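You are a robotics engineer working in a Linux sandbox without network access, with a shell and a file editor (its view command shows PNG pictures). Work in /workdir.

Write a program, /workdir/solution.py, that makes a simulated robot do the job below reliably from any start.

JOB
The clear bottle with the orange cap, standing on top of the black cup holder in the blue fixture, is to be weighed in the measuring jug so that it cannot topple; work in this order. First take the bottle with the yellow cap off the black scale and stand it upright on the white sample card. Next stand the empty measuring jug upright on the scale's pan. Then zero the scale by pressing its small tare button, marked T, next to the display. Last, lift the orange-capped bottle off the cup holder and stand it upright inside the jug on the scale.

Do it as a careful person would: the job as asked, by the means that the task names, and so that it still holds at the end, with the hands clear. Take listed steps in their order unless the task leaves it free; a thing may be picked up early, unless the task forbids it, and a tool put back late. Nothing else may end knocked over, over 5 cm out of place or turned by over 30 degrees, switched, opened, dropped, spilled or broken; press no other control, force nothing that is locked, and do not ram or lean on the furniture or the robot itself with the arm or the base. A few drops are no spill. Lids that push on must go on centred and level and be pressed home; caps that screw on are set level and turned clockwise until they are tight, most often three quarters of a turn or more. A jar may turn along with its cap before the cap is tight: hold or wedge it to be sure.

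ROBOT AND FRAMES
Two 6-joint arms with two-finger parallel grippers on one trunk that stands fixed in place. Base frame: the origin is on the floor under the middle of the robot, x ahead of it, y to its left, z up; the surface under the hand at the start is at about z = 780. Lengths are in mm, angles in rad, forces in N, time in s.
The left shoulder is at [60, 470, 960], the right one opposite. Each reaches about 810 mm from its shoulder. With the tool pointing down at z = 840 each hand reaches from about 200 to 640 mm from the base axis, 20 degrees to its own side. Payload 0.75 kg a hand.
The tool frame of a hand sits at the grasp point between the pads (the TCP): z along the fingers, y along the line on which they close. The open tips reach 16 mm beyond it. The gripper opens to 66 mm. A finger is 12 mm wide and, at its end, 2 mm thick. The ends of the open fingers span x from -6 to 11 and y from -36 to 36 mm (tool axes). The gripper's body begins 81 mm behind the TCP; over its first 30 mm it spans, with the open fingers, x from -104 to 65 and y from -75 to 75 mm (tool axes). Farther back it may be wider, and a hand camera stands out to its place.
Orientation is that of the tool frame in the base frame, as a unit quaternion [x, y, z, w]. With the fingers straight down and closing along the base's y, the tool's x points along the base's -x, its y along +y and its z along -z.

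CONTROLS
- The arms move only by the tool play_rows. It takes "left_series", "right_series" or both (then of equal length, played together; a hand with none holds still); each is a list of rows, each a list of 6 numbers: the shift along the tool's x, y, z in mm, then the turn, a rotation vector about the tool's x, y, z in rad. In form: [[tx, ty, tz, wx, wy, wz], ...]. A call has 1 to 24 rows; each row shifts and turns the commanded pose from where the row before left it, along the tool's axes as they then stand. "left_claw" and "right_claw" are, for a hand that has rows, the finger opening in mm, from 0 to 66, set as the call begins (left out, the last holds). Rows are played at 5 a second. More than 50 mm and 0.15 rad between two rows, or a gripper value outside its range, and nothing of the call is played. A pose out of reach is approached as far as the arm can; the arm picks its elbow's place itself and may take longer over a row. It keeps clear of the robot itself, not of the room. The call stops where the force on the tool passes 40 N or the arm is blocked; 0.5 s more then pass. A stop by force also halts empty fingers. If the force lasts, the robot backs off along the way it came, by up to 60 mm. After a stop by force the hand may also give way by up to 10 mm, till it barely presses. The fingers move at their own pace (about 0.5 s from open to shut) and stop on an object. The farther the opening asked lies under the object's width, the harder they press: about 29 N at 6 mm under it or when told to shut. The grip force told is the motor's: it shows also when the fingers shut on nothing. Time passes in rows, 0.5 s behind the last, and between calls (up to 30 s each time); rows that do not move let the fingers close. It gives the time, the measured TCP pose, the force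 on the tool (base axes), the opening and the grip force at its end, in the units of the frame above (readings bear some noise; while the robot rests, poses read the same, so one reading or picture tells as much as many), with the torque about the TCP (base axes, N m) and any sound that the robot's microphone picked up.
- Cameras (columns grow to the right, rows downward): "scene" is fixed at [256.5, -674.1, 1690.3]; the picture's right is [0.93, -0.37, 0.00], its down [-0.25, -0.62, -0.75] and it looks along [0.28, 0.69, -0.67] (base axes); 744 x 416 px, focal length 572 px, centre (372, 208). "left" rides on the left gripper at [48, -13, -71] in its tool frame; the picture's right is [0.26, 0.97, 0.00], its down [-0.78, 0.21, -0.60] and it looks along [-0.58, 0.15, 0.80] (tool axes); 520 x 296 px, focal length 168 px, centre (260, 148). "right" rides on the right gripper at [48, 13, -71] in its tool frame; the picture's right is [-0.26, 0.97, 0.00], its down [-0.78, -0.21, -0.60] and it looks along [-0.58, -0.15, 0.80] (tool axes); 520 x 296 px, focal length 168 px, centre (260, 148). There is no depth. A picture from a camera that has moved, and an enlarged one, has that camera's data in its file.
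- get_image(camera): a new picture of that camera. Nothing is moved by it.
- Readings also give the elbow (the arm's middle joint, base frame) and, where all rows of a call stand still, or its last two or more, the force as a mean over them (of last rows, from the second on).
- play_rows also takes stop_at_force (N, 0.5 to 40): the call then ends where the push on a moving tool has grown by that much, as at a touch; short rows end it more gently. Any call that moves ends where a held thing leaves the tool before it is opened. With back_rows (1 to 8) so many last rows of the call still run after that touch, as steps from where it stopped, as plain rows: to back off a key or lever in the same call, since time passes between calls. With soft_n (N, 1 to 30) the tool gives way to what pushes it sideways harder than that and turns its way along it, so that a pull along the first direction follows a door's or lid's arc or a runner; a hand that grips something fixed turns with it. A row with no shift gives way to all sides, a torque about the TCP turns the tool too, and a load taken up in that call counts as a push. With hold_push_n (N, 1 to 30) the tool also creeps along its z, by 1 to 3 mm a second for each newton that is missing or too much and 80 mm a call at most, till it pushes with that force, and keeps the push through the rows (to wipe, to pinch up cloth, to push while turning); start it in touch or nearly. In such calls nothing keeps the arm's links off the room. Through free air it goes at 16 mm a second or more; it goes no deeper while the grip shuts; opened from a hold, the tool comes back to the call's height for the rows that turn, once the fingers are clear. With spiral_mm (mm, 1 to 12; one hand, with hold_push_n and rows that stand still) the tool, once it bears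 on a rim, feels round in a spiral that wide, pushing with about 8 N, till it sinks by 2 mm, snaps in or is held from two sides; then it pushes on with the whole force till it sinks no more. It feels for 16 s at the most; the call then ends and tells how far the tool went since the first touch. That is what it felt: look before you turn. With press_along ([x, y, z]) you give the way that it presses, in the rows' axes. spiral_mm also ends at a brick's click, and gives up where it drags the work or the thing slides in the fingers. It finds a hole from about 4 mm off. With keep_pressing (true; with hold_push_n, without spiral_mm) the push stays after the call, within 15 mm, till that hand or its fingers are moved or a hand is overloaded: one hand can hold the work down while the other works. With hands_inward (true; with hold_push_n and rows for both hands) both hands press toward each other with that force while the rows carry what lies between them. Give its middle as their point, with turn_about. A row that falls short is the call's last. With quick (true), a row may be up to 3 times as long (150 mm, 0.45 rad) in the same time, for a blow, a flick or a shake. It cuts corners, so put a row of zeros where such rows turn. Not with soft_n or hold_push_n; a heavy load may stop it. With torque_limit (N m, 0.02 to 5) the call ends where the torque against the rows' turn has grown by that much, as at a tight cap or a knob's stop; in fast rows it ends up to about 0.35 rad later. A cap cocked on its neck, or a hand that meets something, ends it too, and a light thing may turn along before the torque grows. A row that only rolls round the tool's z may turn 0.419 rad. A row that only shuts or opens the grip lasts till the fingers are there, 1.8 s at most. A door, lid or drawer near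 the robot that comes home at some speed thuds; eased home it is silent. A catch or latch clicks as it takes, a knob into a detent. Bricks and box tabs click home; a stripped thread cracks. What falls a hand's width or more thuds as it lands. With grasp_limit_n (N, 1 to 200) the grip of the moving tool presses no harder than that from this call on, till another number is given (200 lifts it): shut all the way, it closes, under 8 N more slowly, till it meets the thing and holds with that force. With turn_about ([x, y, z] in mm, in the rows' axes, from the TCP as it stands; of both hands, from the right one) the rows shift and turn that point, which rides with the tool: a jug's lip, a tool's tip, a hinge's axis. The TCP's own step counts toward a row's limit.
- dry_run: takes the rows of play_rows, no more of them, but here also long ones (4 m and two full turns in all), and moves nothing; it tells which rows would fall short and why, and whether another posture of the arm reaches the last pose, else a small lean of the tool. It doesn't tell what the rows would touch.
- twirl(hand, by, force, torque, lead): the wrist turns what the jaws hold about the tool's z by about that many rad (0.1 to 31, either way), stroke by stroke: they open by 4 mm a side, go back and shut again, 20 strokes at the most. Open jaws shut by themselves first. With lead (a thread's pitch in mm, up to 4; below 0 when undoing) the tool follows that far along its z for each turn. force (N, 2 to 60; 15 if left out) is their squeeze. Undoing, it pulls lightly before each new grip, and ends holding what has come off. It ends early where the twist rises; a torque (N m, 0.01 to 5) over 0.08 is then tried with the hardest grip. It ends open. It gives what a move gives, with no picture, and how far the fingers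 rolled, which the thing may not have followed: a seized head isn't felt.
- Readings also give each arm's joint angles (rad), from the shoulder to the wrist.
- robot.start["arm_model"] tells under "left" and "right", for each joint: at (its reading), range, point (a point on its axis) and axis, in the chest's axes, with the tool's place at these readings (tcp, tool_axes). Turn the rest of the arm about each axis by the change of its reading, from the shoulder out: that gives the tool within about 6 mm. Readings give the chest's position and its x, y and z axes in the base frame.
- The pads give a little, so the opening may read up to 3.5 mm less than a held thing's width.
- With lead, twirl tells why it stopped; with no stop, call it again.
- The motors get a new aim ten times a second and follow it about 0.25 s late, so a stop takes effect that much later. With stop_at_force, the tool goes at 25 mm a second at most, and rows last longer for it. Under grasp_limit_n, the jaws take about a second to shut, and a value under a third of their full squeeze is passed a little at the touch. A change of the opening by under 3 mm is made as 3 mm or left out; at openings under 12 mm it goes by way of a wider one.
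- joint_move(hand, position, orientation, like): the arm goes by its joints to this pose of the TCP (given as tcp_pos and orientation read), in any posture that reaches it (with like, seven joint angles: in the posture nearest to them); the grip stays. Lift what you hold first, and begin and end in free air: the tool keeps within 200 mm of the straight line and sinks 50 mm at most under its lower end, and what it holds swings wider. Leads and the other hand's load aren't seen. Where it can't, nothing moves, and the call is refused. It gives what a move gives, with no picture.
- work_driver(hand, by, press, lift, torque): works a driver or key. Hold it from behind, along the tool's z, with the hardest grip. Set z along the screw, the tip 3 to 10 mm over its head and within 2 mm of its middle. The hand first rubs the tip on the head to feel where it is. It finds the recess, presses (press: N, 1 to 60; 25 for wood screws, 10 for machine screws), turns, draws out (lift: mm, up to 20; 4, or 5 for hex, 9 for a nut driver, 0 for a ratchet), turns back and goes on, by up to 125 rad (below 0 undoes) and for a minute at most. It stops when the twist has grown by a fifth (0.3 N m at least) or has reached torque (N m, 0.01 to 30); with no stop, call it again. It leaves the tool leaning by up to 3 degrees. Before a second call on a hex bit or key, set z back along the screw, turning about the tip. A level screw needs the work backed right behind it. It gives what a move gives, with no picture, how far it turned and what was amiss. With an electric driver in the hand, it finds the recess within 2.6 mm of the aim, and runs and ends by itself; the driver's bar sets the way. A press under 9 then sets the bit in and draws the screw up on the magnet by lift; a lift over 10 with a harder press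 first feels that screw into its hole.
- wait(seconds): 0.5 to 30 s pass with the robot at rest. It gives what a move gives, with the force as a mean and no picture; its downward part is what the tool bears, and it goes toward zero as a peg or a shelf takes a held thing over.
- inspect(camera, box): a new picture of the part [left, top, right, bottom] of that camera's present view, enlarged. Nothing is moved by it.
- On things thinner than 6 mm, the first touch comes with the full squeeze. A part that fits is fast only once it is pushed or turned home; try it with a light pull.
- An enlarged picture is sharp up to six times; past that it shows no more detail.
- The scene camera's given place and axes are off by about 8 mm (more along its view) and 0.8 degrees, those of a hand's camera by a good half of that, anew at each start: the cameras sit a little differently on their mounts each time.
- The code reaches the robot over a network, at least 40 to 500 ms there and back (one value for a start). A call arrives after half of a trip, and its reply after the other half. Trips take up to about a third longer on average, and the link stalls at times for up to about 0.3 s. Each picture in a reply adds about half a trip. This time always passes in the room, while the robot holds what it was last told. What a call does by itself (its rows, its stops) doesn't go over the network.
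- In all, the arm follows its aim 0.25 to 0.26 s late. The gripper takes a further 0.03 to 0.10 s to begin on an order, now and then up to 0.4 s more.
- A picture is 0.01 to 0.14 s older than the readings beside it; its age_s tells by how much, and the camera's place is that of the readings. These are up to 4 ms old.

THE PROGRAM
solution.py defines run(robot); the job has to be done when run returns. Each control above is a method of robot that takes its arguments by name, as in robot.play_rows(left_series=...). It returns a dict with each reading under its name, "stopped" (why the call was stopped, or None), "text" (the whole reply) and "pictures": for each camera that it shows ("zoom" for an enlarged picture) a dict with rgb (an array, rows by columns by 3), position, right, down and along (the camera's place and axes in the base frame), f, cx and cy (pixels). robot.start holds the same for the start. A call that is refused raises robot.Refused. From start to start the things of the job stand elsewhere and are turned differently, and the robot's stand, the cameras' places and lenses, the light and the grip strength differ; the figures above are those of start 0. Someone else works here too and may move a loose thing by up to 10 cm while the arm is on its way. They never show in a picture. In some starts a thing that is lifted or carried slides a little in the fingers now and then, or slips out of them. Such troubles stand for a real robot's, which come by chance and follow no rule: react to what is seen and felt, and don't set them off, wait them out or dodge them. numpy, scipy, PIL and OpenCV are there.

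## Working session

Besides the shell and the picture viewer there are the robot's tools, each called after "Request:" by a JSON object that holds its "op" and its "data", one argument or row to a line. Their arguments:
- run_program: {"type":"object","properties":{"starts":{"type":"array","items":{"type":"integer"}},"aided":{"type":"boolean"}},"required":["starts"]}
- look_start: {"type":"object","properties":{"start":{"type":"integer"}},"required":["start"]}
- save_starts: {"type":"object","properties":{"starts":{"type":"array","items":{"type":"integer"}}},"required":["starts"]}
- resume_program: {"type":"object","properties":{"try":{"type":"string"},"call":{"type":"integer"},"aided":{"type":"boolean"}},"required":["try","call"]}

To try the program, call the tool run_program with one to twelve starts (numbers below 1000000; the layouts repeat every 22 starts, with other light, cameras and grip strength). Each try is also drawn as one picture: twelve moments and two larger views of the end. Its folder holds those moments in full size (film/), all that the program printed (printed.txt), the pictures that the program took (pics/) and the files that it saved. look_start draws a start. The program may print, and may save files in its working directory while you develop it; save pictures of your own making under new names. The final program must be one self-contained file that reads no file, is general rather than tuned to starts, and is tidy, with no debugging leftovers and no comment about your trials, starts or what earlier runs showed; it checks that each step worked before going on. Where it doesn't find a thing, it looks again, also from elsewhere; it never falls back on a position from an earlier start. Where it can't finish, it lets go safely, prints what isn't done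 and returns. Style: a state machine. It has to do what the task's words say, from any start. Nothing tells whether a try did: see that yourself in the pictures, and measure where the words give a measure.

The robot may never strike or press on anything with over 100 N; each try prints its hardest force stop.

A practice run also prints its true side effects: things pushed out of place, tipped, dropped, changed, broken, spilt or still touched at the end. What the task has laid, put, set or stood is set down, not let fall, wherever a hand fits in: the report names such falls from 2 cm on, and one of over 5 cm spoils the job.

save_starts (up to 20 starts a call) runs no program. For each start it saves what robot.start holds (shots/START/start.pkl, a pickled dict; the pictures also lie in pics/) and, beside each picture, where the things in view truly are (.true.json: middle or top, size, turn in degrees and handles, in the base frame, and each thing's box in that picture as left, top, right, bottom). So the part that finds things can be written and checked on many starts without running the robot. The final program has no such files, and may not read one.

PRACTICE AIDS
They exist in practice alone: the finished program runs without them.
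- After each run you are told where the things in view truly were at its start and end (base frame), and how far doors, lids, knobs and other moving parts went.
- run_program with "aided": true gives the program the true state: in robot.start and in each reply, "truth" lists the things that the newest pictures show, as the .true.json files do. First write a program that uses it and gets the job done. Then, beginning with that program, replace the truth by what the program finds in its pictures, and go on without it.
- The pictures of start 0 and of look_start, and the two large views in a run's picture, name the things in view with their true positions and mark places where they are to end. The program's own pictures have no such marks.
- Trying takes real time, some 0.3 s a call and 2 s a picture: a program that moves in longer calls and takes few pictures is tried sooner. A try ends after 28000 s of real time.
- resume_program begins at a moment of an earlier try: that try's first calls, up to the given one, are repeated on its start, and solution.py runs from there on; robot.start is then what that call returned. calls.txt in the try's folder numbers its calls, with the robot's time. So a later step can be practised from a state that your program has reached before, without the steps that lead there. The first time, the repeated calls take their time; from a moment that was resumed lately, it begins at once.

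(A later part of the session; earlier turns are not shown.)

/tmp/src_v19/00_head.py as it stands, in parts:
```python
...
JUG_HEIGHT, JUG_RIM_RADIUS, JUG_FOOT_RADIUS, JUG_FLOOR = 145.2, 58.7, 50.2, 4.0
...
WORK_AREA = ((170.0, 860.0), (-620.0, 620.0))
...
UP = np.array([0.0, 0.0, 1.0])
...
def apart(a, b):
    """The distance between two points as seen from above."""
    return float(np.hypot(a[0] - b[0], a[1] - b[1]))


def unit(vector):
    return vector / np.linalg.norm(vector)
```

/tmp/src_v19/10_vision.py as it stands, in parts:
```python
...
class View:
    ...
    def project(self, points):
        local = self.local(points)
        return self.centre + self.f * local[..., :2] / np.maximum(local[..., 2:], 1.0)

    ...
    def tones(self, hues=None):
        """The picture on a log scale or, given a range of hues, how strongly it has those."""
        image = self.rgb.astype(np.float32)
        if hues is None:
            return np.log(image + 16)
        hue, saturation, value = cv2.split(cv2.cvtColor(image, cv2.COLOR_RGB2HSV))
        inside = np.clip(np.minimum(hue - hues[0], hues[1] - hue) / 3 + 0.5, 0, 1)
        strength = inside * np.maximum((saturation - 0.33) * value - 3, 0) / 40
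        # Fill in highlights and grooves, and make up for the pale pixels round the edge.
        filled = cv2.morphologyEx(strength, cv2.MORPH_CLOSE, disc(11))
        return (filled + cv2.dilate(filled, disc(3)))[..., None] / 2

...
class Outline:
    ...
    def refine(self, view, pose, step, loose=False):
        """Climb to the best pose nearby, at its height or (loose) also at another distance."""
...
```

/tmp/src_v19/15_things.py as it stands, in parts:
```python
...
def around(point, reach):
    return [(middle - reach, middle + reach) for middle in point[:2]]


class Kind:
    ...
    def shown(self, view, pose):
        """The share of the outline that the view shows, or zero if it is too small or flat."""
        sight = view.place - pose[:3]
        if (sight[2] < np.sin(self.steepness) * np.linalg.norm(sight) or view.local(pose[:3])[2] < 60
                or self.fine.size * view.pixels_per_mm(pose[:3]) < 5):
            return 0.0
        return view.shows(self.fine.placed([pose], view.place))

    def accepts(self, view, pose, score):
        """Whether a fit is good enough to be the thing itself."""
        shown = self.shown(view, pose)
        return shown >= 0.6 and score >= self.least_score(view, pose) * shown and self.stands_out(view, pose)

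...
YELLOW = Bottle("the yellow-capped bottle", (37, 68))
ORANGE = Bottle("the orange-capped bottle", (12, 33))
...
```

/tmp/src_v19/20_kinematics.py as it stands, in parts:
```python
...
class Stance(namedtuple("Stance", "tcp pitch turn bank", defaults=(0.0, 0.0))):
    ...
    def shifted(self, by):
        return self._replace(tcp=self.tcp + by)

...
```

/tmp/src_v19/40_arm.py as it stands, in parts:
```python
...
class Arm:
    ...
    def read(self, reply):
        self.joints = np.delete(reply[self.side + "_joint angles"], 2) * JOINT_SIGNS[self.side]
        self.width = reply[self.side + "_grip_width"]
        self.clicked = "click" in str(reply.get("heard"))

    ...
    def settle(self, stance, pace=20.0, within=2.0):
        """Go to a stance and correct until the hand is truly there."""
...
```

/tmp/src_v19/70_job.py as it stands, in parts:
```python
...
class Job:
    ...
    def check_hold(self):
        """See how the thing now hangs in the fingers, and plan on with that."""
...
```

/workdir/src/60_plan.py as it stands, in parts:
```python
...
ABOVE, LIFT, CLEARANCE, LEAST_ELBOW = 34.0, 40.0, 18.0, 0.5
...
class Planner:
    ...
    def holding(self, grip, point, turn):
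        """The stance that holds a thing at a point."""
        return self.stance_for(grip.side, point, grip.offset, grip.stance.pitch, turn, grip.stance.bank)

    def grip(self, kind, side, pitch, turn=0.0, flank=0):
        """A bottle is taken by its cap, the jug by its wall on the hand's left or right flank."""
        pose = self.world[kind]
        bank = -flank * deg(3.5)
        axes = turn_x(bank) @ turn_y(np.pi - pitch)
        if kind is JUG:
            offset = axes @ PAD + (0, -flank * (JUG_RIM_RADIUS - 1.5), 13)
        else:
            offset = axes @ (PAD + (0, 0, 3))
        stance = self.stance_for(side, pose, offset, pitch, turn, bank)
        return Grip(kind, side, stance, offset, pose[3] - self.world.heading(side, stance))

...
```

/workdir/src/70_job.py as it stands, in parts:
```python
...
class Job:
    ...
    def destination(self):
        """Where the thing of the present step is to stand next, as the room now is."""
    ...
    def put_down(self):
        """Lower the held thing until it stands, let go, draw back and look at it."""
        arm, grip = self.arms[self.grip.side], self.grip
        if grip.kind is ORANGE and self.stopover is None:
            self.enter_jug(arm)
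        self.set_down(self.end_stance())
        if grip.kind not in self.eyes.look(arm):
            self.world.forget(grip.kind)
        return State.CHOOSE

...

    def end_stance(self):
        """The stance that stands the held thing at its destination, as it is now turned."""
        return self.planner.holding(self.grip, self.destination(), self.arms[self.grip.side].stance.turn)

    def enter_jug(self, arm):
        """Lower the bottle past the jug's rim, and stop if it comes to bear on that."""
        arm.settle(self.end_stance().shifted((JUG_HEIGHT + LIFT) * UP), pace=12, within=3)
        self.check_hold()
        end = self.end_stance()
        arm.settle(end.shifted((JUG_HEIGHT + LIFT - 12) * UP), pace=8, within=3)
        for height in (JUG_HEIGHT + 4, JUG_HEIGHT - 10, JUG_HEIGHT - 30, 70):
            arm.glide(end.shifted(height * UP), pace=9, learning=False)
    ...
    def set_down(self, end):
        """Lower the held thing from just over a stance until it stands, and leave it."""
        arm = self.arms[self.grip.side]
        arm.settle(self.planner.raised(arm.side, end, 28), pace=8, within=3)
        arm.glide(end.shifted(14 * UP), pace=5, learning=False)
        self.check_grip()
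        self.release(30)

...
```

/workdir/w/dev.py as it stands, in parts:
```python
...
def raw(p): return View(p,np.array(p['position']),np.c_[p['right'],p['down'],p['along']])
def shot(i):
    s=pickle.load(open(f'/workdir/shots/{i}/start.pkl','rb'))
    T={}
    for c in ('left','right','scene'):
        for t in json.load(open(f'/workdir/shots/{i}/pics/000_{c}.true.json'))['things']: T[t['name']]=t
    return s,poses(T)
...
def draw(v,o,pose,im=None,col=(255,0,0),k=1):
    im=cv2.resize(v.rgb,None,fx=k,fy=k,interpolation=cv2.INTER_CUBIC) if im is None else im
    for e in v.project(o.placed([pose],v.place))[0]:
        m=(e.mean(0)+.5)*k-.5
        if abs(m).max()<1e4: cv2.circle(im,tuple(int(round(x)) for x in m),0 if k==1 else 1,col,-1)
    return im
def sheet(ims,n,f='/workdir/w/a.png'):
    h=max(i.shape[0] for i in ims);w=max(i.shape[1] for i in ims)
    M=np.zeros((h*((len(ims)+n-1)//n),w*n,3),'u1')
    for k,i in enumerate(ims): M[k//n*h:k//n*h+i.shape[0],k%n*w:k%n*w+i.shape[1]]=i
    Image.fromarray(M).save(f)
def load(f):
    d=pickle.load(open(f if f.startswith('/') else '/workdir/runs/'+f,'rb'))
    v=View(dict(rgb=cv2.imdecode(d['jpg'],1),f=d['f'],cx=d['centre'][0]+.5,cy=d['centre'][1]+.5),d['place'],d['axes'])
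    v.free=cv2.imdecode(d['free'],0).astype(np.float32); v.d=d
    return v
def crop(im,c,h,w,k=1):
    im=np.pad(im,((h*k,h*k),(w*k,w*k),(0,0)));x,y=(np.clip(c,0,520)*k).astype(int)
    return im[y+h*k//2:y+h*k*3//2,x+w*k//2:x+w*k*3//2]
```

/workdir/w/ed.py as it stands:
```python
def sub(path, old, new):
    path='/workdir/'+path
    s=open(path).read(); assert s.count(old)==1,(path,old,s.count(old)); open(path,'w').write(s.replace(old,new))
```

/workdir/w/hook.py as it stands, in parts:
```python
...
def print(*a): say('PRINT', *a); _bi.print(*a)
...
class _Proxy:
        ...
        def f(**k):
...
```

```bash
cd /workdir; ls runs/019_start134 | head -40 | tr '\n' ' '; python3 - <<'E'
exec(open('/workdir/w/dev.py').read())
v=load('019_start134/v044_left.pkl')
im=draw(v,YELLOW.fine,v.d['things']['Y'],k=2)
t=v.tones(YELLOW.fine.hues)[...,0]
t=cv2.resize(np.clip(t*100,0,255).astype('u1'),None,fx=2,fy=2)
sheet([im,np.dstack([t]*3)],1)
p=v.project(v.d['things']['Y'][:3]).astype(int);print(p)
print(cv2.cvtColor(v.rgb.astype('f4'),cv2.COLOR_RGB2HSV)[p[1]-20:p[1]+21:8,p[0]-20:p[0]+21:10].round(2))
E
```

```text
calls.txt film film.png ink176.png log.txt pics printed.txt solution.py v003_scene.pkl v004_scene_z.pkl v005_scene_z.pkl v006_scene_z.pkl v007_scene_z.pkl v008_scene_z.pkl v009_left.pkl v012_scene.pkl v013_left.pkl v016_scene.pkl v017_left.pkl v020_scene.pkl v021_left.pkl v023_right.pkl v026_scene.pkl v027_right.pkl v030_scene.pkl v031_right.pkl v034_scene.pkl v035_right.pkl v043_scene.pkl v044_left.pkl v051_scene.pkl v061_left.pkl v074_left.pkl v075_scene_z.pkl v076_scene.pkl v077_scene_z.pkl v095_scene.pkl v096_scene_z.pkl v097_left.pkl v106_scene.pkl [273  56]
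[[[ 58.7   0.2 255. ]
  [ 60.    0.2 252. ]
  [ 60.    0.2 255. ]
  [ 60.    0.2 255. ]
  [ 60.    0.5 255. ]]

 [[ 60.    0.2 255. ]
  [ 60.    0.2 255. ]
  [ 60.    0.2 251. ]
  [ 60.    0.4 251. ]
  [ 60.    0.5 255. ]]

 [[ 60.    0.2 255. ]
  [ 60.    0.2 255. ]
  [ 60.    0.2 255. ]
  [ 60.    0.4 255. ]
  [ 60.    0.5 254. ]]

 [[ 60.    0.2 254. ]
  [ 61.4   0.2 255. ]
  [ 60.    0.1 255. ]
  [ 60.    0.3 254. ]
  [ 59.6   0.6 255. ]]

 [[300.    0.  162. ]
  [ 60.    0.3 255. ]
  [ 59.3   0.3 255. ]
  [ 60.    0.3 255. ]
  [ 60.    0.5 255. ]]

 [[229.4   0.1 196. ]
  [240.    0.1 142. ]
  [262.5   0.1 138. ]
  [300.    0.  163. ]
  [300.    0.  164. ]]]
```

View /workdir/w/a.png

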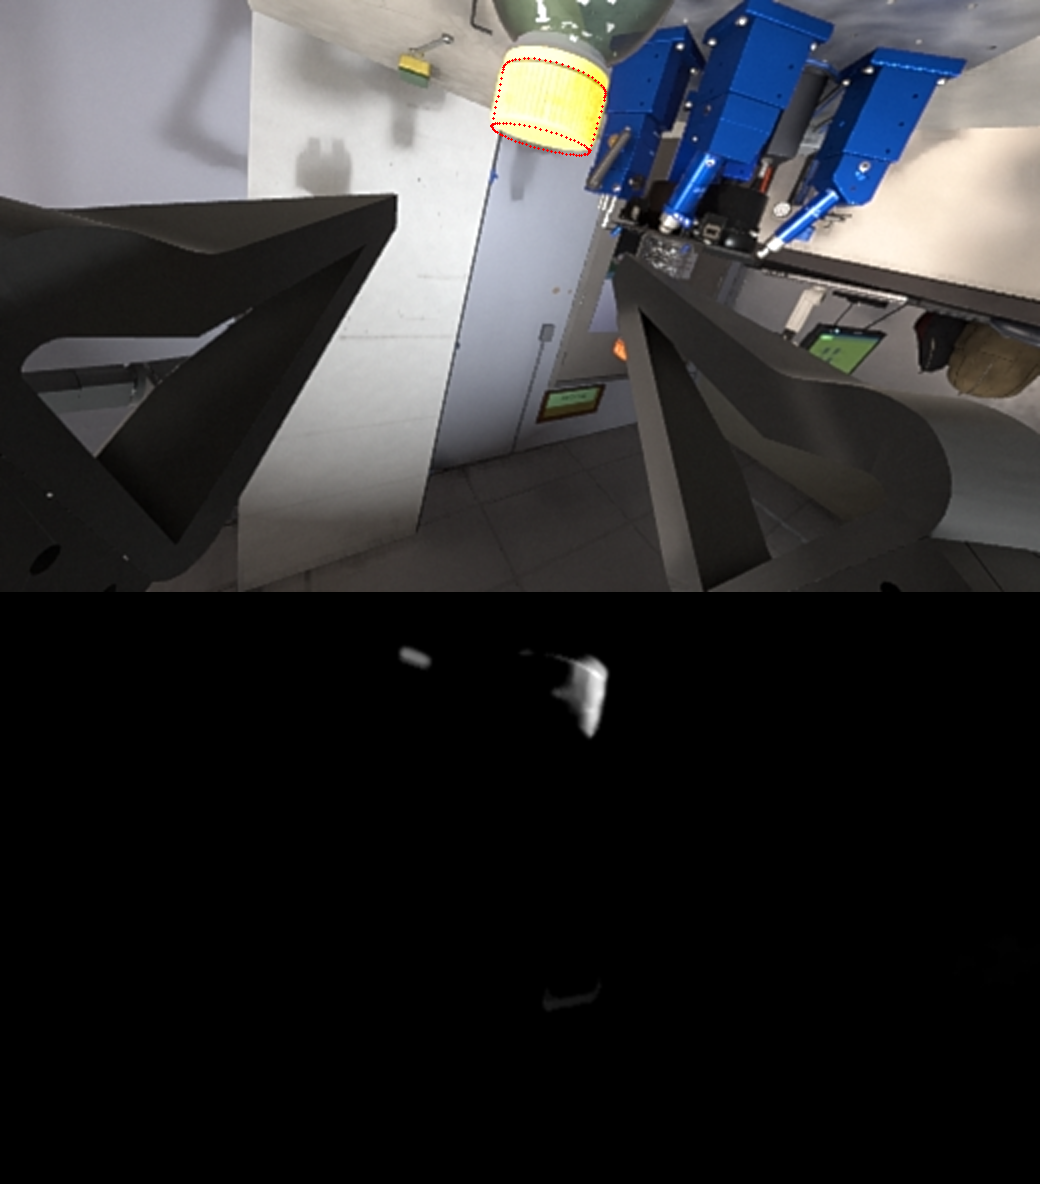

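```bash
cd /workdir; cat > w/t9.py <<'E'
exec(open('/workdir/w/dev.py').read())
from multiprocessing import Pool
KN=dict(Y=YELLOW,O=ORANGE)
def one(f):
    v=load(f); out=[]
    if v.d.get('exp'): return out
    for n,k in KN.items():
        if n in v.d['things'] and n in v.d['truth']:
            p=v.d['things'][n]; t=v.d['truth'][n]
            if apart(p,t)>15 or abs(p[2]-t[2]-87)>8 or k.shown(v,p)<0.75: continue
            d=np.linalg.norm(p[:3]-v.place)
            fits=k.fits(v,around(p,30),p[2],3)+[k.fine.refine(v,p,4,loose=True)]
            q,s=max(fits,key=lambda f:f[1])
            e=np.r_[t[:2],t[2]+88 if n=='Y' else t[2]+87.5]
            al=unit(e-v.place); off=q[:3]-e
            out.append((f[14:],n,d,s,k.accepts(v,q,s),off@al,np.linalg.norm(off-al*(off@al))))
    return out
if __name__=='__main__':
    fs=sorted(glob.glob('/workdir/runs/01[789]*/v*t.pkl'))
    R=sum(Pool(4).map(one,fs),[])
    pickle.dump(R,open('/workdir/w/t9.pkl','wb'))
    for n in 'YO':
        for lo,hi in((0,180),(180,400),(400,2000)):
            r=[x for x in R if x[1]==n and lo<x[2]<=hi]
            if r:
                a=[x for x in r if x[4]]
                print(n,lo,len(r),'acc',len(a),'score',np.percentile([x[3] for x in r],(5,25,50)).round(2).tolist(),'along',np.percentile([x[5] for x in a],(5,50,95)).round(1).tolist(),'across',np.percentile([x[6] for x in a],(50,95)).round(1).tolist())
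    print([(x[0],x[1],round(x[3],2)) for x in R if x[2]<180 and not x[4]])
E
nproc; time python3 w/t9.py
```

```text
2
Y 0 70 acc 69 score [0.97, 1.23, 1.39] along [-8.4, -1.2, 5.1] across [3.4, 9.7]
Y 180 122 acc 120 score [1.07, 1.43, 1.53] along [-7.6, 0.8, 18.5] across [5.0, 15.6]
Y 400 196 acc 153 score [0.0, 0.92, 1.09] along [-38.6, 4.1, 43.8] across [4.4, 19.6]
O 0 69 acc 69 score [0.62, 0.7, 0.76] along [-11.4, -4.5, 1.5] across [3.4, 7.4]Traceback (most recent call last):
  File "/workdir/w/t9.py", line 27, in <module>
    print(n,lo,len(r),'acc',len(a),'score',np.percentile([x[3] for x in r],(5,25,50)).round(2).tolist(),'along',np.percentile([x[5] for x in a],(5,50,95)).round(1).tolist(),'across',np.percentile([x[6] for x in a],(50,95)).round(1).tolist())
                                                                                                                ~~~~~~~~~~~~~^^^^^^^^^^^^^^^^^^^^^^^^^^^^^
    return _quantile_unchecked(
        a, q, axis, out, overwrite_input, method, keepdims, weights)
    return _ureduce(a,
                    func=_quantile_ureduce_func,
    ...<5 lines>...
                    overwrite_input=overwrite_input,
                    method=method)
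    r = func(a, **kwargs)
    result = _quantile(arr,
                       quantiles=q,
    ...<2 lines>...
                       out=out,
                       weights=wgt)
    slices_having_nans = np.isnan(arr[-1, ...])
                                  ~~~^^^^^^^^^
IndexError: index -1 is out of bounds for axis 0 with size 0

real	0m26.269s
user	0m46.210s
sys	0m3.366s
```

```bash
cd /workdir; python3 - <<'E'
exec(open('/workdir/w/dev.py').read())
R=pickle.load(open('w/t9.pkl','rb'))
print([(x[0],round(x[2]),round(x[3],2),x[4]) for x in R if x[1]=='O' and x[2]>180][:30])
r=sorted([x for x in R if x[1]=='O' and x[2]<180],key=lambda x:x[3])
ims=[]
for x in r[:4]+r[30:32]+r[-2:]:
    v=load(x[0]);p=v.d['things']['O'];q,s=ORANGE.fine.refine(v,p,4,loose=True)
    c=v.project(p[:3])
    t=cv2.resize(np.clip(v.tones(ORANGE.fine.hues)[...,0]*80,0,255).astype('u1'),None,fx=2,fy=2)
    ims+=[crop(draw(v,ORANGE.fine,q,k=2,col=(0,0,255)),c,100,100,2),crop(np.dstack([t]*3),c,100,100,2)]
sheet(ims,4)
E
```

```text
[('017_start100/v013_left.pkl', 856, 0.88, False), ('017_start100/v046_left.pkl', 571, 0.67, False), ('017_start101/v021_left.pkl', 684, 0.69, False), ('017_start101/v054_left.pkl', 551, 0.61, False), ('017_start102/v019_left.pkl', 610, 0.77, False), ('017_start102/v037_right.pkl', 498, 0.52, False), ('017_start102/v049_left.pkl', 526, 0.64, False), ('017_start103/v013_left.pkl', 742, 0.22, False), ('017_start103/v018_left.pkl', 599, 0.73, False), ('017_start103/v047_left.pkl', 506, 0.62, False), ('017_start103/v091_left.pkl', 698, 0.66, False), ('017_start103/v126_left.pkl', 517, 0.59, False), ('017_start104/v013_left.pkl', 780, 1.21, True), ('017_start104/v017_left.pkl', 682, 0.64, False), ('017_start104/v041_left.pkl', 571, 0.63, False), ('017_start105/v031_right.pkl',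 296, 0.69, False), ('017_start105/v041_right.pkl', 533, 0.72, False), ('017_start106/v014_left.pkl', 766, 0.87, False), ('017_start112/v013_left.pkl', 865, 1.13, True), ('017_start112/v043_left.pkl', 583, 0.67, False), ('017_start112/v135_right.pkl', 565, 0.72, False), ('018_start120/v046_right.pkl', 492, 0.71, False), ('018_start121/v014_left.pkl', 764, 0.85, False), ('018_start121/v043_left.pkl', 533, 0.71, False), ('018_start121/v083_left.pkl', 741, 0.7, False), ('018_start121/v089_left.pkl', 764, 0.61, False), ('018_start122/v014_left.pkl', 871, 1.08, False), ('018_start122/v048_left.pkl', 583, 0.62, False), ('018_start123/v013_left.pkl', 728, 0.32, False), ('018_start123/v017_left.pkl', 689, 0.71, False)]
```

View /workdir/w/a.png

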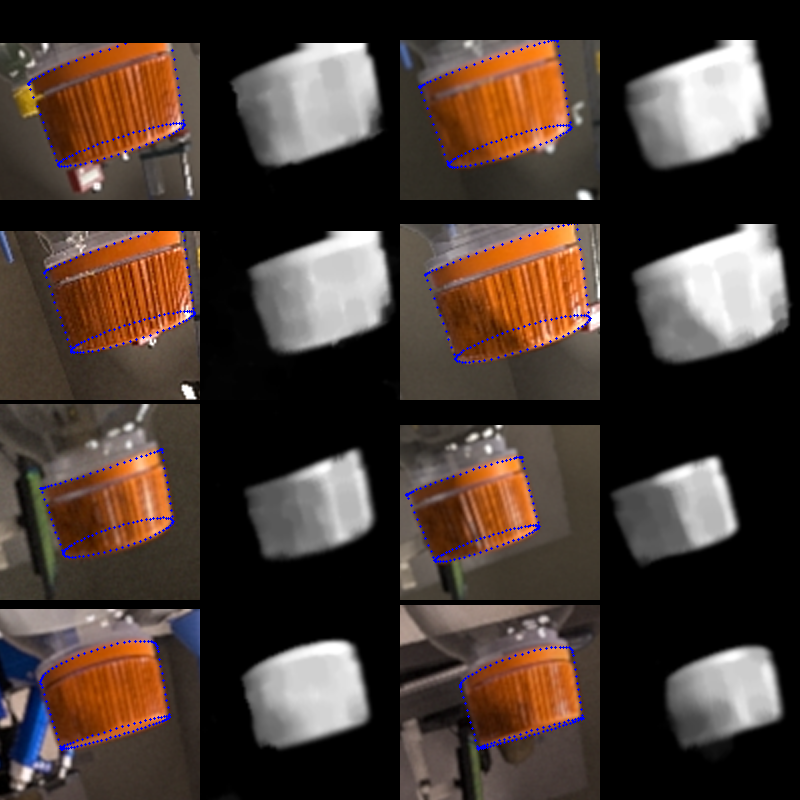

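```bash
cd /workdir; ls w/*.py; python3 - <<'E'
exec(open('/workdir/w/ed.py').read())
sub('src/10_vision.py','''        strength = inside * np.maximum((saturation - 0.33) * value - 3, 0) / 40
''','''        pale = np.interp(value, (238, 250), (0.33, 0.1))    # overexposure bleaches a colour
        strength = inside * np.maximum((saturation - pale) * value - 3, 0) / 40
''')
s=open('w/t9.py').read().replace('''            if r:
                a=[x for x in r if x[4]]
''','''            a=[x for x in r if x[4]]
            if a:
''')
open('w/t9.py','w').write(s)
E
python3 w/t9.py; head -30 w/t3.py
```

```text
w/camerr.py
w/col.py
w/col2.py
w/dev.py
w/ed.py
w/exp_head.py
w/fing.py
w/fing2.py
w/fiterr.py
w/fix.py
w/hook.py
w/lib0.py
w/mont.py
w/plat.py
w/pnp.py
w/rect.py
w/rep.py
w/shape.py
w/shape2.py
w/summ.py
w/t1.py
w/t2.py
w/t3.py
w/t3r.py
w/t3v.py
w/t4.py
w/t5.py
w/t6.py
w/t7.py
w/t8.py
w/t9.py
Y 0 70 acc 70 score [1.14, 1.31, 1.44] along [-7.1, -2.0, 3.5] across [3.1, 9.8]
Y 180 122 acc 122 score [1.13, 1.45, 1.57] along [-7.0, 0.8, 18.3] across [5.0, 16.5]
Y 400 196 acc 154 score [0.0, 0.96, 1.2] along [-17.7, 11.9, 41.7] across [4.6, 19.3]
O 0 69 acc 69 score [0.64, 0.72, 0.78] along [-10.7, -4.1, 0.8] across [3.7, 7.4]
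O 400 67 acc 13 score [0.41, 0.64, 0.73] along [-70.1, -22.3, 36.7] across [8.1, 21.6]
[]
exec(open('/workdir/w/dev.py').read())
K=dict(yellow=YELLOW,orange=ORANGE,card=CARD,jug=JUG,scale=SCALE)
out={}
for i in range(int(sys.argv[1]),80,2):
    s,T=shot(i);v=raw(s['pictures']['scene'])
    for n,k in K.items():
        t=time.time();c=k.candidates(v,WORK_AREA,T[n][2],8)
        out[i,n]=([(p,sc,k.contrast(v,p) if k.patch else 0) for p,sc in c],T[n],time.time()-t)
pickle.dump(out,open(f'w/t3_{sys.argv[1]}.pkl','wb'))
```

```bash
cd /workdir; cat > w/t10.py <<'E'
exec(open('/workdir/w/dev.py').read())
from multiprocessing import Pool
K=dict(yellow=YELLOW,orange=ORANGE)
def one(i):
    s,T=shot(i);v=raw(s['pictures']['scene']);o=[]
    for n,k in K.items():
        fits=[(p,1.25*sc) for p,sc in k.fits(v,WORK_AREA,T[n][2],8)]
        good=[(np.linalg.norm(v.project(p[:3])-v.project(T[n][:3]))<18,round(sc,2)) for p,sc in sorted(fits,key=lambda f:-f[1]) if k.accepts(v,p,sc)]
        o.append((i,n,good))
    return o
if __name__=='__main__':
    R=sum(Pool(2).map(one,range(80)),[])
    for n in K:
        r=[x for x in R if x[1]==n]
        print(n,'first ok',sum(bool(x[2]) and x[2][0][0] for x in r),'none',[x[0] for x in r if not x[2]],'wrong first',[x for x in r if x[2] and not x[2][0][0]],'false others',[(x[0],[g[1] for g in x[2] if not g[0]]) for x in r if any(not g[0] for g in x[2])])
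E
time python3 w/t10.py
```

```text
yellow first ok 79 none [] wrong first [(59, 'yellow', [(np.False_, 1.11), (np.False_, 0.82)])] false others [(8, [0.85]), (25, [1.11, 0.88]), (31, [1.11, 0.96]), (59, [1.11, 0.82]), (64, [0.95, 0.8]), (66, [0.81]), (67, [0.92]), (68, [0.93, 0.86]), (71, [0.84]), (72, [0.85]), (74, [0.96])]
orange first ok 78 none [] wrong first [(0, 'orange', [(np.False_, 2.04)]), (60, 'orange', [(np.False_, 2.15), (np.False_, 0.81)])] false others [(0, [2.04]), (3, [0.98]), (17, [0.87]), (32, [0.93]), (50, [0.83]), (60, [2.15, 0.81]), (77, [0.83])]
real	0m41.333s
user	1m13.309s
sys	0m3.934s
```

```bash
cd /workdir; cat > w/t11.py <<'E'
exec(open('/workdir/w/dev.py').read())
K=dict(yellow=YELLOW,orange=ORANGE)
ims=[]
for i,n in ((59,'yellow'),(0,'orange'),(60,'orange'),(25,'yellow')):
    s,T=shot(i);v=raw(s['pictures']['scene']);k=K[n]
    fits=[(p,1.25*sc) for p,sc in k.fits(v,WORK_AREA,T[n][2],8)]
    im=v.rgb.copy()
    for p,sc in fits:
        if k.accepts(v,p,sc):
            im=draw(v,k.fine,p,im); print(i,n,p,round(sc,2),v.project(p[:3]),v.project(T[n][:3]))
    cv2.circle(im,tuple(v.project(T[n][:3]).astype(int)),25,(0,255,0))
    ims.append(im)
sheet(ims,2)
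E
python3 w/t11.py
```

```text
59 yellow [ 368.  -131.5 1087.3    0. ] 1.11 [399.5 142.7] [383.6 186.7]
59 yellow [ 375.  -169.3 1088.4    0. ] 0.82 [399.6 135.5] [383.6 186.7]
0 orange [ 748.8 -301.  1214.9    0. ] 2.04 [628.3 209.5] [608.5 210.5]
60 orange [ 723.8 -254.9 1190.1    0. ] 2.15 [551.2 303.8] [564.  290.6]
60 orange [-67.8 510.6 920.9   0. ] 0.81 [261.1  72.6] [564.  290.6]
25 yellow [ 393.8 -172.5  987.6    0. ] 1.91 [365.3 155.6] [364.3 160.3]
25 yellow [ 504.  -232.2 1112.3    0. ] 1.11 [317.8 102.1] [364.3 160.3]
25 yellow [ 503.9 -364.5 1072.9    0. ] 0.88 [317.3  95.6] [364.3 160.3]
```

View /workdir/w/a.png

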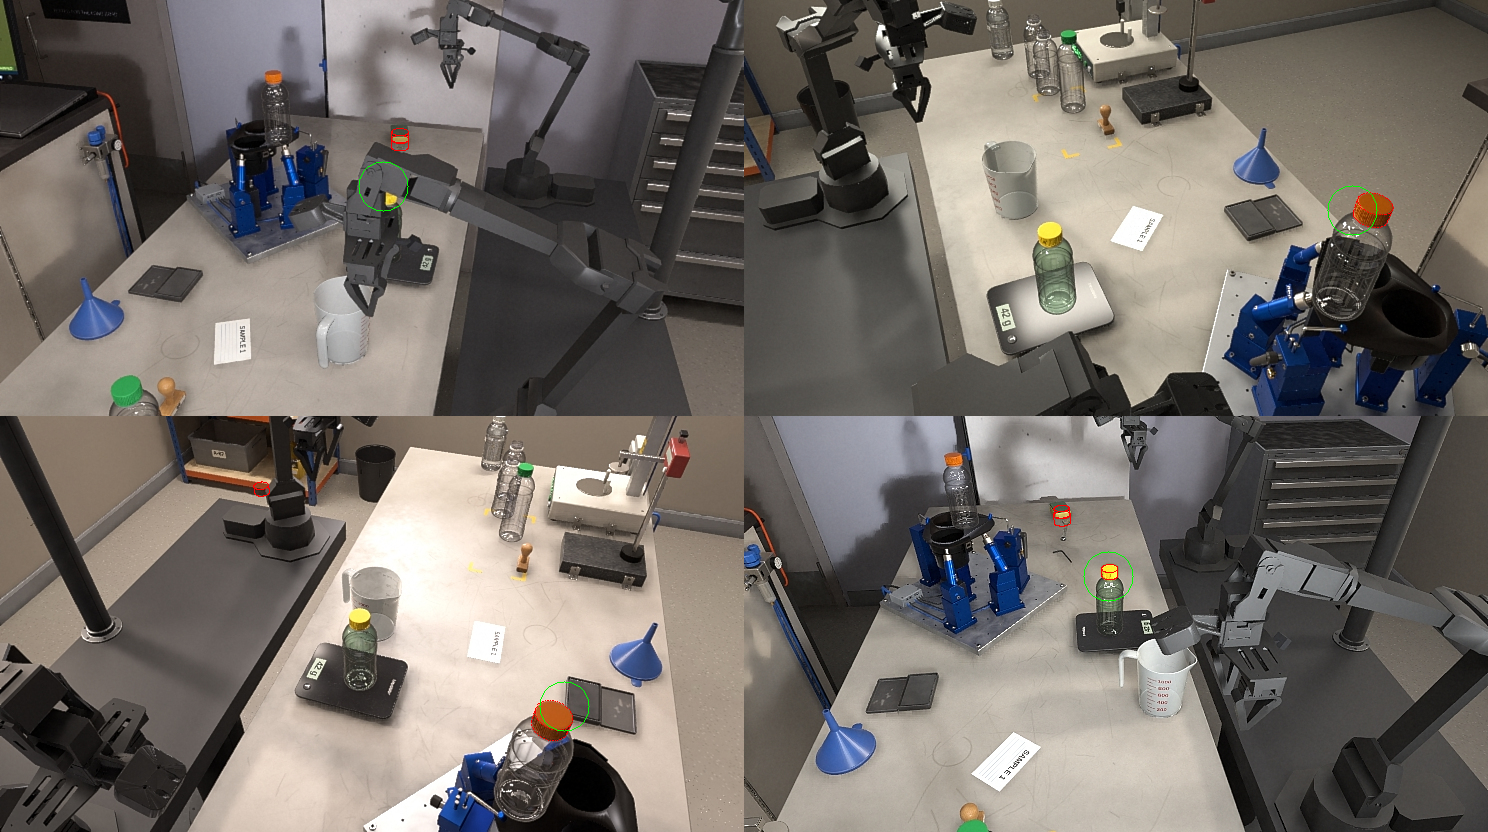

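```bash
cd /workdir; python3 - <<'E'
import glob,re,collections
import numpy as np
R=collections.defaultdict(list)
for f in sorted(glob.glob('runs/01[789]*/log.txt')):
    for l in open(f):
        if l.startswith('  look'):
            for m in re.finditer(r'([YOJCS][zsh])([+-])([\d.-]+)/([\d.]+)',l):
                R[m.group(1),m.group(2)].append((float(m.group(3))/max(float(m.group(4)),.3),f[5:-8]))
for k in sorted(R): print(k,len(R[k]),np.percentile([x[0] for x in R[k]],(0,2,10,50,90,100)).round(2), [x[1] for x in sorted(R[k])[:3]] if k[1]=='+' and k[0][1]=='z' else '')
E
```

```text
('Ch', '+') 190 [1.   1.35 1.43 1.82 2.1  2.34] 
('Ch', '-') 174 [0.15 0.48 0.71 1.24 2.52 3.83] 
('Cs', '+') 50 [1.31 1.33 1.5  2.68 2.92 3.03] 
('Cs', '-') 108 [1.07 1.12 1.29 1.76 2.24 2.33] 
('Cz', '+') 39 [1.56 1.64 1.8  2.14 2.51 2.62] ['019_start140', '017_start100', '019_start142']
('Cz', '-') 11 [0.57 0.6  0.72 0.82 1.18 1.19] 
('Jh', '+') 283 [0.79 0.9  1.   1.25 1.51 1.98] 
('Jh', '-') 104 [0.28 0.33 0.47 1.12 2.53 3.93] 
('Js', '+') 125 [0.82 0.84 0.87 1.51 1.95 2.24] 
('Js', '-') 44 [0.49 0.5  0.54 0.73 0.81 1.05] 
('Jz', '+') 98 [0.82 0.83 0.92 1.27 1.44 1.57] ['018_start124', '019_start133', '017_start102']
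('Jz', '-') 27 [0.29 0.33 0.38 0.64 0.79 1.01] 
('Oh', '+') 58 [0.65 0.68 0.74 0.88 1.18 1.34] 
('Oh', '-') 161 [0.   0.   0.   0.76 3.03 4.43] 
('Os', '+') 213 [0.89 1.14 1.76 1.86 2.1  2.32] 
('Os', '-') 16 [0.04 0.05 0.08 0.51 0.98 1.03] 
('Oz', '+') 209 [0.82 1.02 1.08 1.2  1.49 1.73] ['017_start104', '019_start130', '018_start128']
('Oz', '-') 4 [0.47 0.48 0.54 0.74 0.78 0.78] 
('Sh', '+') 234 [1.22 1.26 1.35 1.63 1.94 2.13] 
('Sh', '-') 93 [0.   0.03 0.17 0.54 1.55 2.4 ] 
('Ss', '+') 77 [1.22 1.24 1.38 1.51 2.35 2.52] 
('Ss', '-') 61 [0.57 0.63 0.69 0.88 1.15 1.21] 
('Sz', '+') 70 [1.22 1.23 1.31 1.69 1.98 2.11] ['019_start134', '019_start134', '017_start115']
('Sz', '-') 7 [0.58 0.62 0.78 1.12 1.16 1.17] 
('Yh', '+') 342 [0.83 0.94 1.08 1.48 1.67 3.3 ] 
('Yh', '-') 92 [0.   0.   0.   0.11 1.74 4.43] 
('Ys', '+') 102 [0.81 0.83 0.96 1.85 2.11 2.27] 
('Ys', '-') 37 [0.   0.   0.   0.37 0.77 2.47] 
('Yz', '+') 86 [0.84 1.   1.12 1.4  1.56 1.6 ] ['018_start128', '017_start100', '018_start130']
('Yz', '-') 16 [0.33 0.34 0.37 0.49 0.7  0.82] 
```

```bash
cd /workdir; python3 - <<'E'
exec(open('/workdir/w/dev.py').read())
import re,os
ims=[]
for f in sorted(glob.glob('runs/01[789]*/log.txt')):
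    for l in open(f):
        if l.startswith('  look'):
            c=int(l.split()[3]); side=l.split()[1]
            z=re.findall(r'([YOJCS]z)([+-])([\d.-]+)/([\d.]+)',l)
            for i,m in enumerate(z):
                if m[0]=='Yz' and 0.5<float(m[2])<1.06:
                    n=c-(side!='None')-(len(z)-1-i)
                    p=f'/workdir/{f[:-8]}/v{n:03d}_scene_z.pkl'
                    if os.path.exists(p):
                        v=load(p);im=cv2.resize(v.rgb,(200,200));cv2.putText(im,f'{f[5:8]}_{f[14:-8]} {n} {m[1]}{m[2]}',(2,15),0,.5,(0,255,0));ims.append(im)
sheet(ims,6)
E
```

```text
(no output)
```

View /workdir/w/a.png

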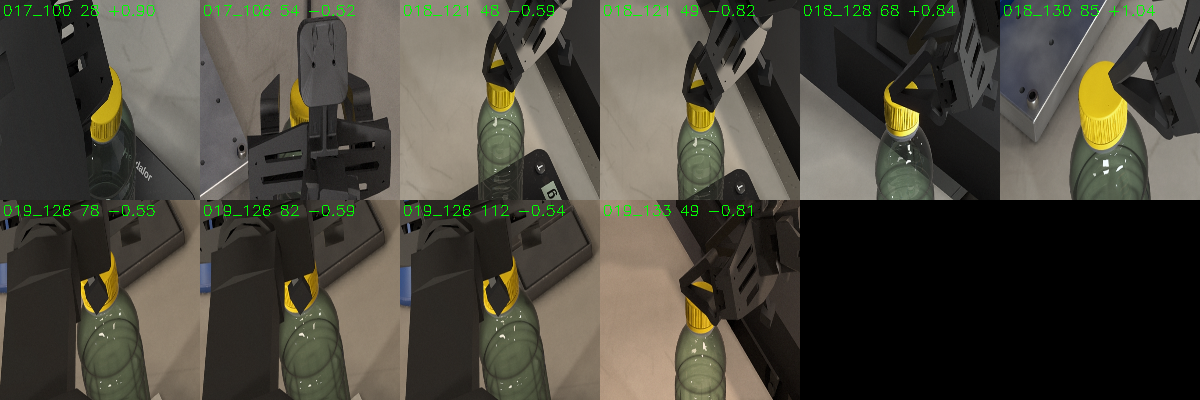

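```bash
cd /workdir; python3 - <<'E'
exec(open('/workdir/w/ed.py').read())
sub('src/70_job.py','''    def end_stance(self):
        """The stance that stands the held thing at its destination, as it is now turned."""
        return self.planner.holding(self.grip, self.destination(), self.arms[self.grip.side].stance.turn)

    def enter_jug(self, arm):
        """Lower the bottle past the jug's rim, and stop if it comes to bear on that."""
        arm.settle(self.end_stance().shifted((JUG_HEIGHT + LIFT) * UP), pace=12, within=3)
        self.check_hold()
        end = self.end_stance()
        arm.settle(end.shifted((JUG_HEIGHT + LIFT - 12) * UP), pace=8, within=3)
''','''    def enter_jug(self, arm, end):
        """Lower the bottle past the jug's rim, and stop if it comes to bear on that."""
        arm.settle(end.shifted((JUG_HEIGHT + 28) * UP), pace=12, within=3)
''')
sub('src/70_job.py','''        if grip.kind is ORANGE and self.stopover is None:
            self.enter_jug(arm)
        self.set_down(self.end_stance())
''','''        end = self.planner.holding(grip, self.destination(), arm.stance.turn)
        if grip.kind is ORANGE and self.stopover is None:
            self.enter_jug(arm, end)
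        self.set_down(end)
''')
sub('src/60_plan.py','(0, -flank * (JUG_RIM_RADIUS - 1.5), 13)','(0, -flank * (JUG_RIM_RADIUS - 1.7), 17)')
E
python3 w/t5.py | tail -23 | cut -c1-200; w/build.sh dev
```

```text
0 l p45 c31 n2 z838 rm100 | l p15 t-45>0 c18 n2 z838 rm123 | btn [36.  0.] room31 way34 | r p90 c63 n2 z1065 rm37 1.0
1 l p70 c49 n2 z838 rm57 | l p42 t-15>0 c32 n2 z838 rm109 | btn [36.  0.] room31 way38 | r p84 c59 n2 z1065 rm37 0.8
2 l p70 c49 n2 z838 rm51 | r p42 t0>-60 c56 n2 z838 rm103 | btn [36. 30.] room31 way29 | r p90 c63 n2 z1065 rm37 0.9
3 l p70 c49 n2 z838 rm57 | r p30 t-45>-15 c30 n2 z838 rm69 | btn [36.  0.] room27 way43 | r p90 c63 n2 z1065 rm37 1.2
4 l p60 c42 n2 z838 rm74 | l p30 t-30>30 c52 n2 z838 rm124 | btn [36.  0.] room31 way38 | r p90 c63 n2 z1065 rm37 1.1
5 l p78 c54 n2 z965 rm40 | r p30 t45>45 c36 n2 z838 rm62 | btn [36. 30.] room31 way28 | r p84 c59 n2 z1065 rm37 1.2
6 l p30 c21 n2 z838 rm84 | l p15 t15>0 c13 n2 z838 rm80 | btn [36.  0.] room31 way34 | r p90 c63 n2 z1065 rm37 1.1
7 l p60 c42 n2 z838 rm62 | l p42 t-15>15 c38 n2 z838 rm57 | btn [36. 30.] room11 way17 | r p90 c63 n2 z1065 rm37 0.9
8 l p70 c49 n3 z838 rm57 | l p42 t15>-15 c60 n2 z838 rm46 | btn [36.  0.] room31 way40 | r p90 c63 n2 z1065 rm37 0.8
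9 l p60 c42 n2 z838 rm74 | l p0 t-15>-45 c17 n2 z838 rm80 | btn [36.  0.] room31 way33 | r p90 c63 n2 z1065 rm37 0.9
10 r p78 c162 n2 z880 rm16 | r p0 t-30>-90 c34 n2 z838 rm22 | btn [36. 30.] room31 way19 | r p84 c91 n2 z1065 rm37 1.7
11 l p45 c31 n2 z838 rm100 | l p30 t30>-30 c52 n2 z838 rm33 | btn [36.  0.] room31 way38 | r p90 c63 n2 z1065 rm37 0.9
12 l p70 c49 n2 z838 rm57 | r p42 t0>-30 c48 n2 z838 rm115 | btn [36.  0.] room28 way42 | r p90 c63 n2 z1065 rm37 1.3
13 l p60 c42 n2 z838 rm74 | l p30 t-90>0 c37 n2 z838 rm100 | btn [36.  0.] room31 way36 | r p90 c63 n2 z1065 rm37 1.0
14 l p45 c31 n2 z838 rm34 | l p42 t15>-45 c52 n2 z838 rm107 | btn [36.  0.] room31 way39 | r p90 c63 n2 z1065 rm37 0.8
15 l p60 c42 n2 z838 rm74 | l p42 t-45>15 c44 n2 z838 rm85 | btn [36.  0.] room31 way39 | r p90 c63 n2 z1065 rm37 0.9
16 l p45 c31 n2 z838 rm51 | l p0 t-15>-45 c17 n2 z838 rm101 | btn [36.  0.] room31 way33 | r p90 c63 n2 z1065 rm37 0.8
17 r p70 c89 n2 z838 rm59 | r p0 t-30>-60 c21 n2 z838 rm33 | btn [36. 30.] room31 way20 | r p90 c63 n2 z1065 rm37 1.5
18 l p78 c54 n3 z838 rm43 | r p30 t-15>-75 c51 n2 z838 rm65 | btn [36. 30.] room31 way28 | r p90 c63 n2 z1065 rm37 1.2
19 r p70 c82 n2 z838 rm45 | r p15 t45>15 c20 n2 z838 rm91 | btn [36. 30.] room31 way22 | r p90 c63 n2 z1065 rm37 1.2
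20 l p60 c42 n2 z838 rm74 | r p42 t-15>75 c65 n2 z838 rm73 | btn [ 24. -60.] room3 way35 | r p90 c137 n2 z1065 rm37 1.1
21 l p30 c21 n2 z838 rm123 | l p30 t0>0 c21 n2 z838 rm81 | btn [36.  0.] room31 way36 | r p90 c63 n2 z1065 rm37 0.7
1710 solution.py
```

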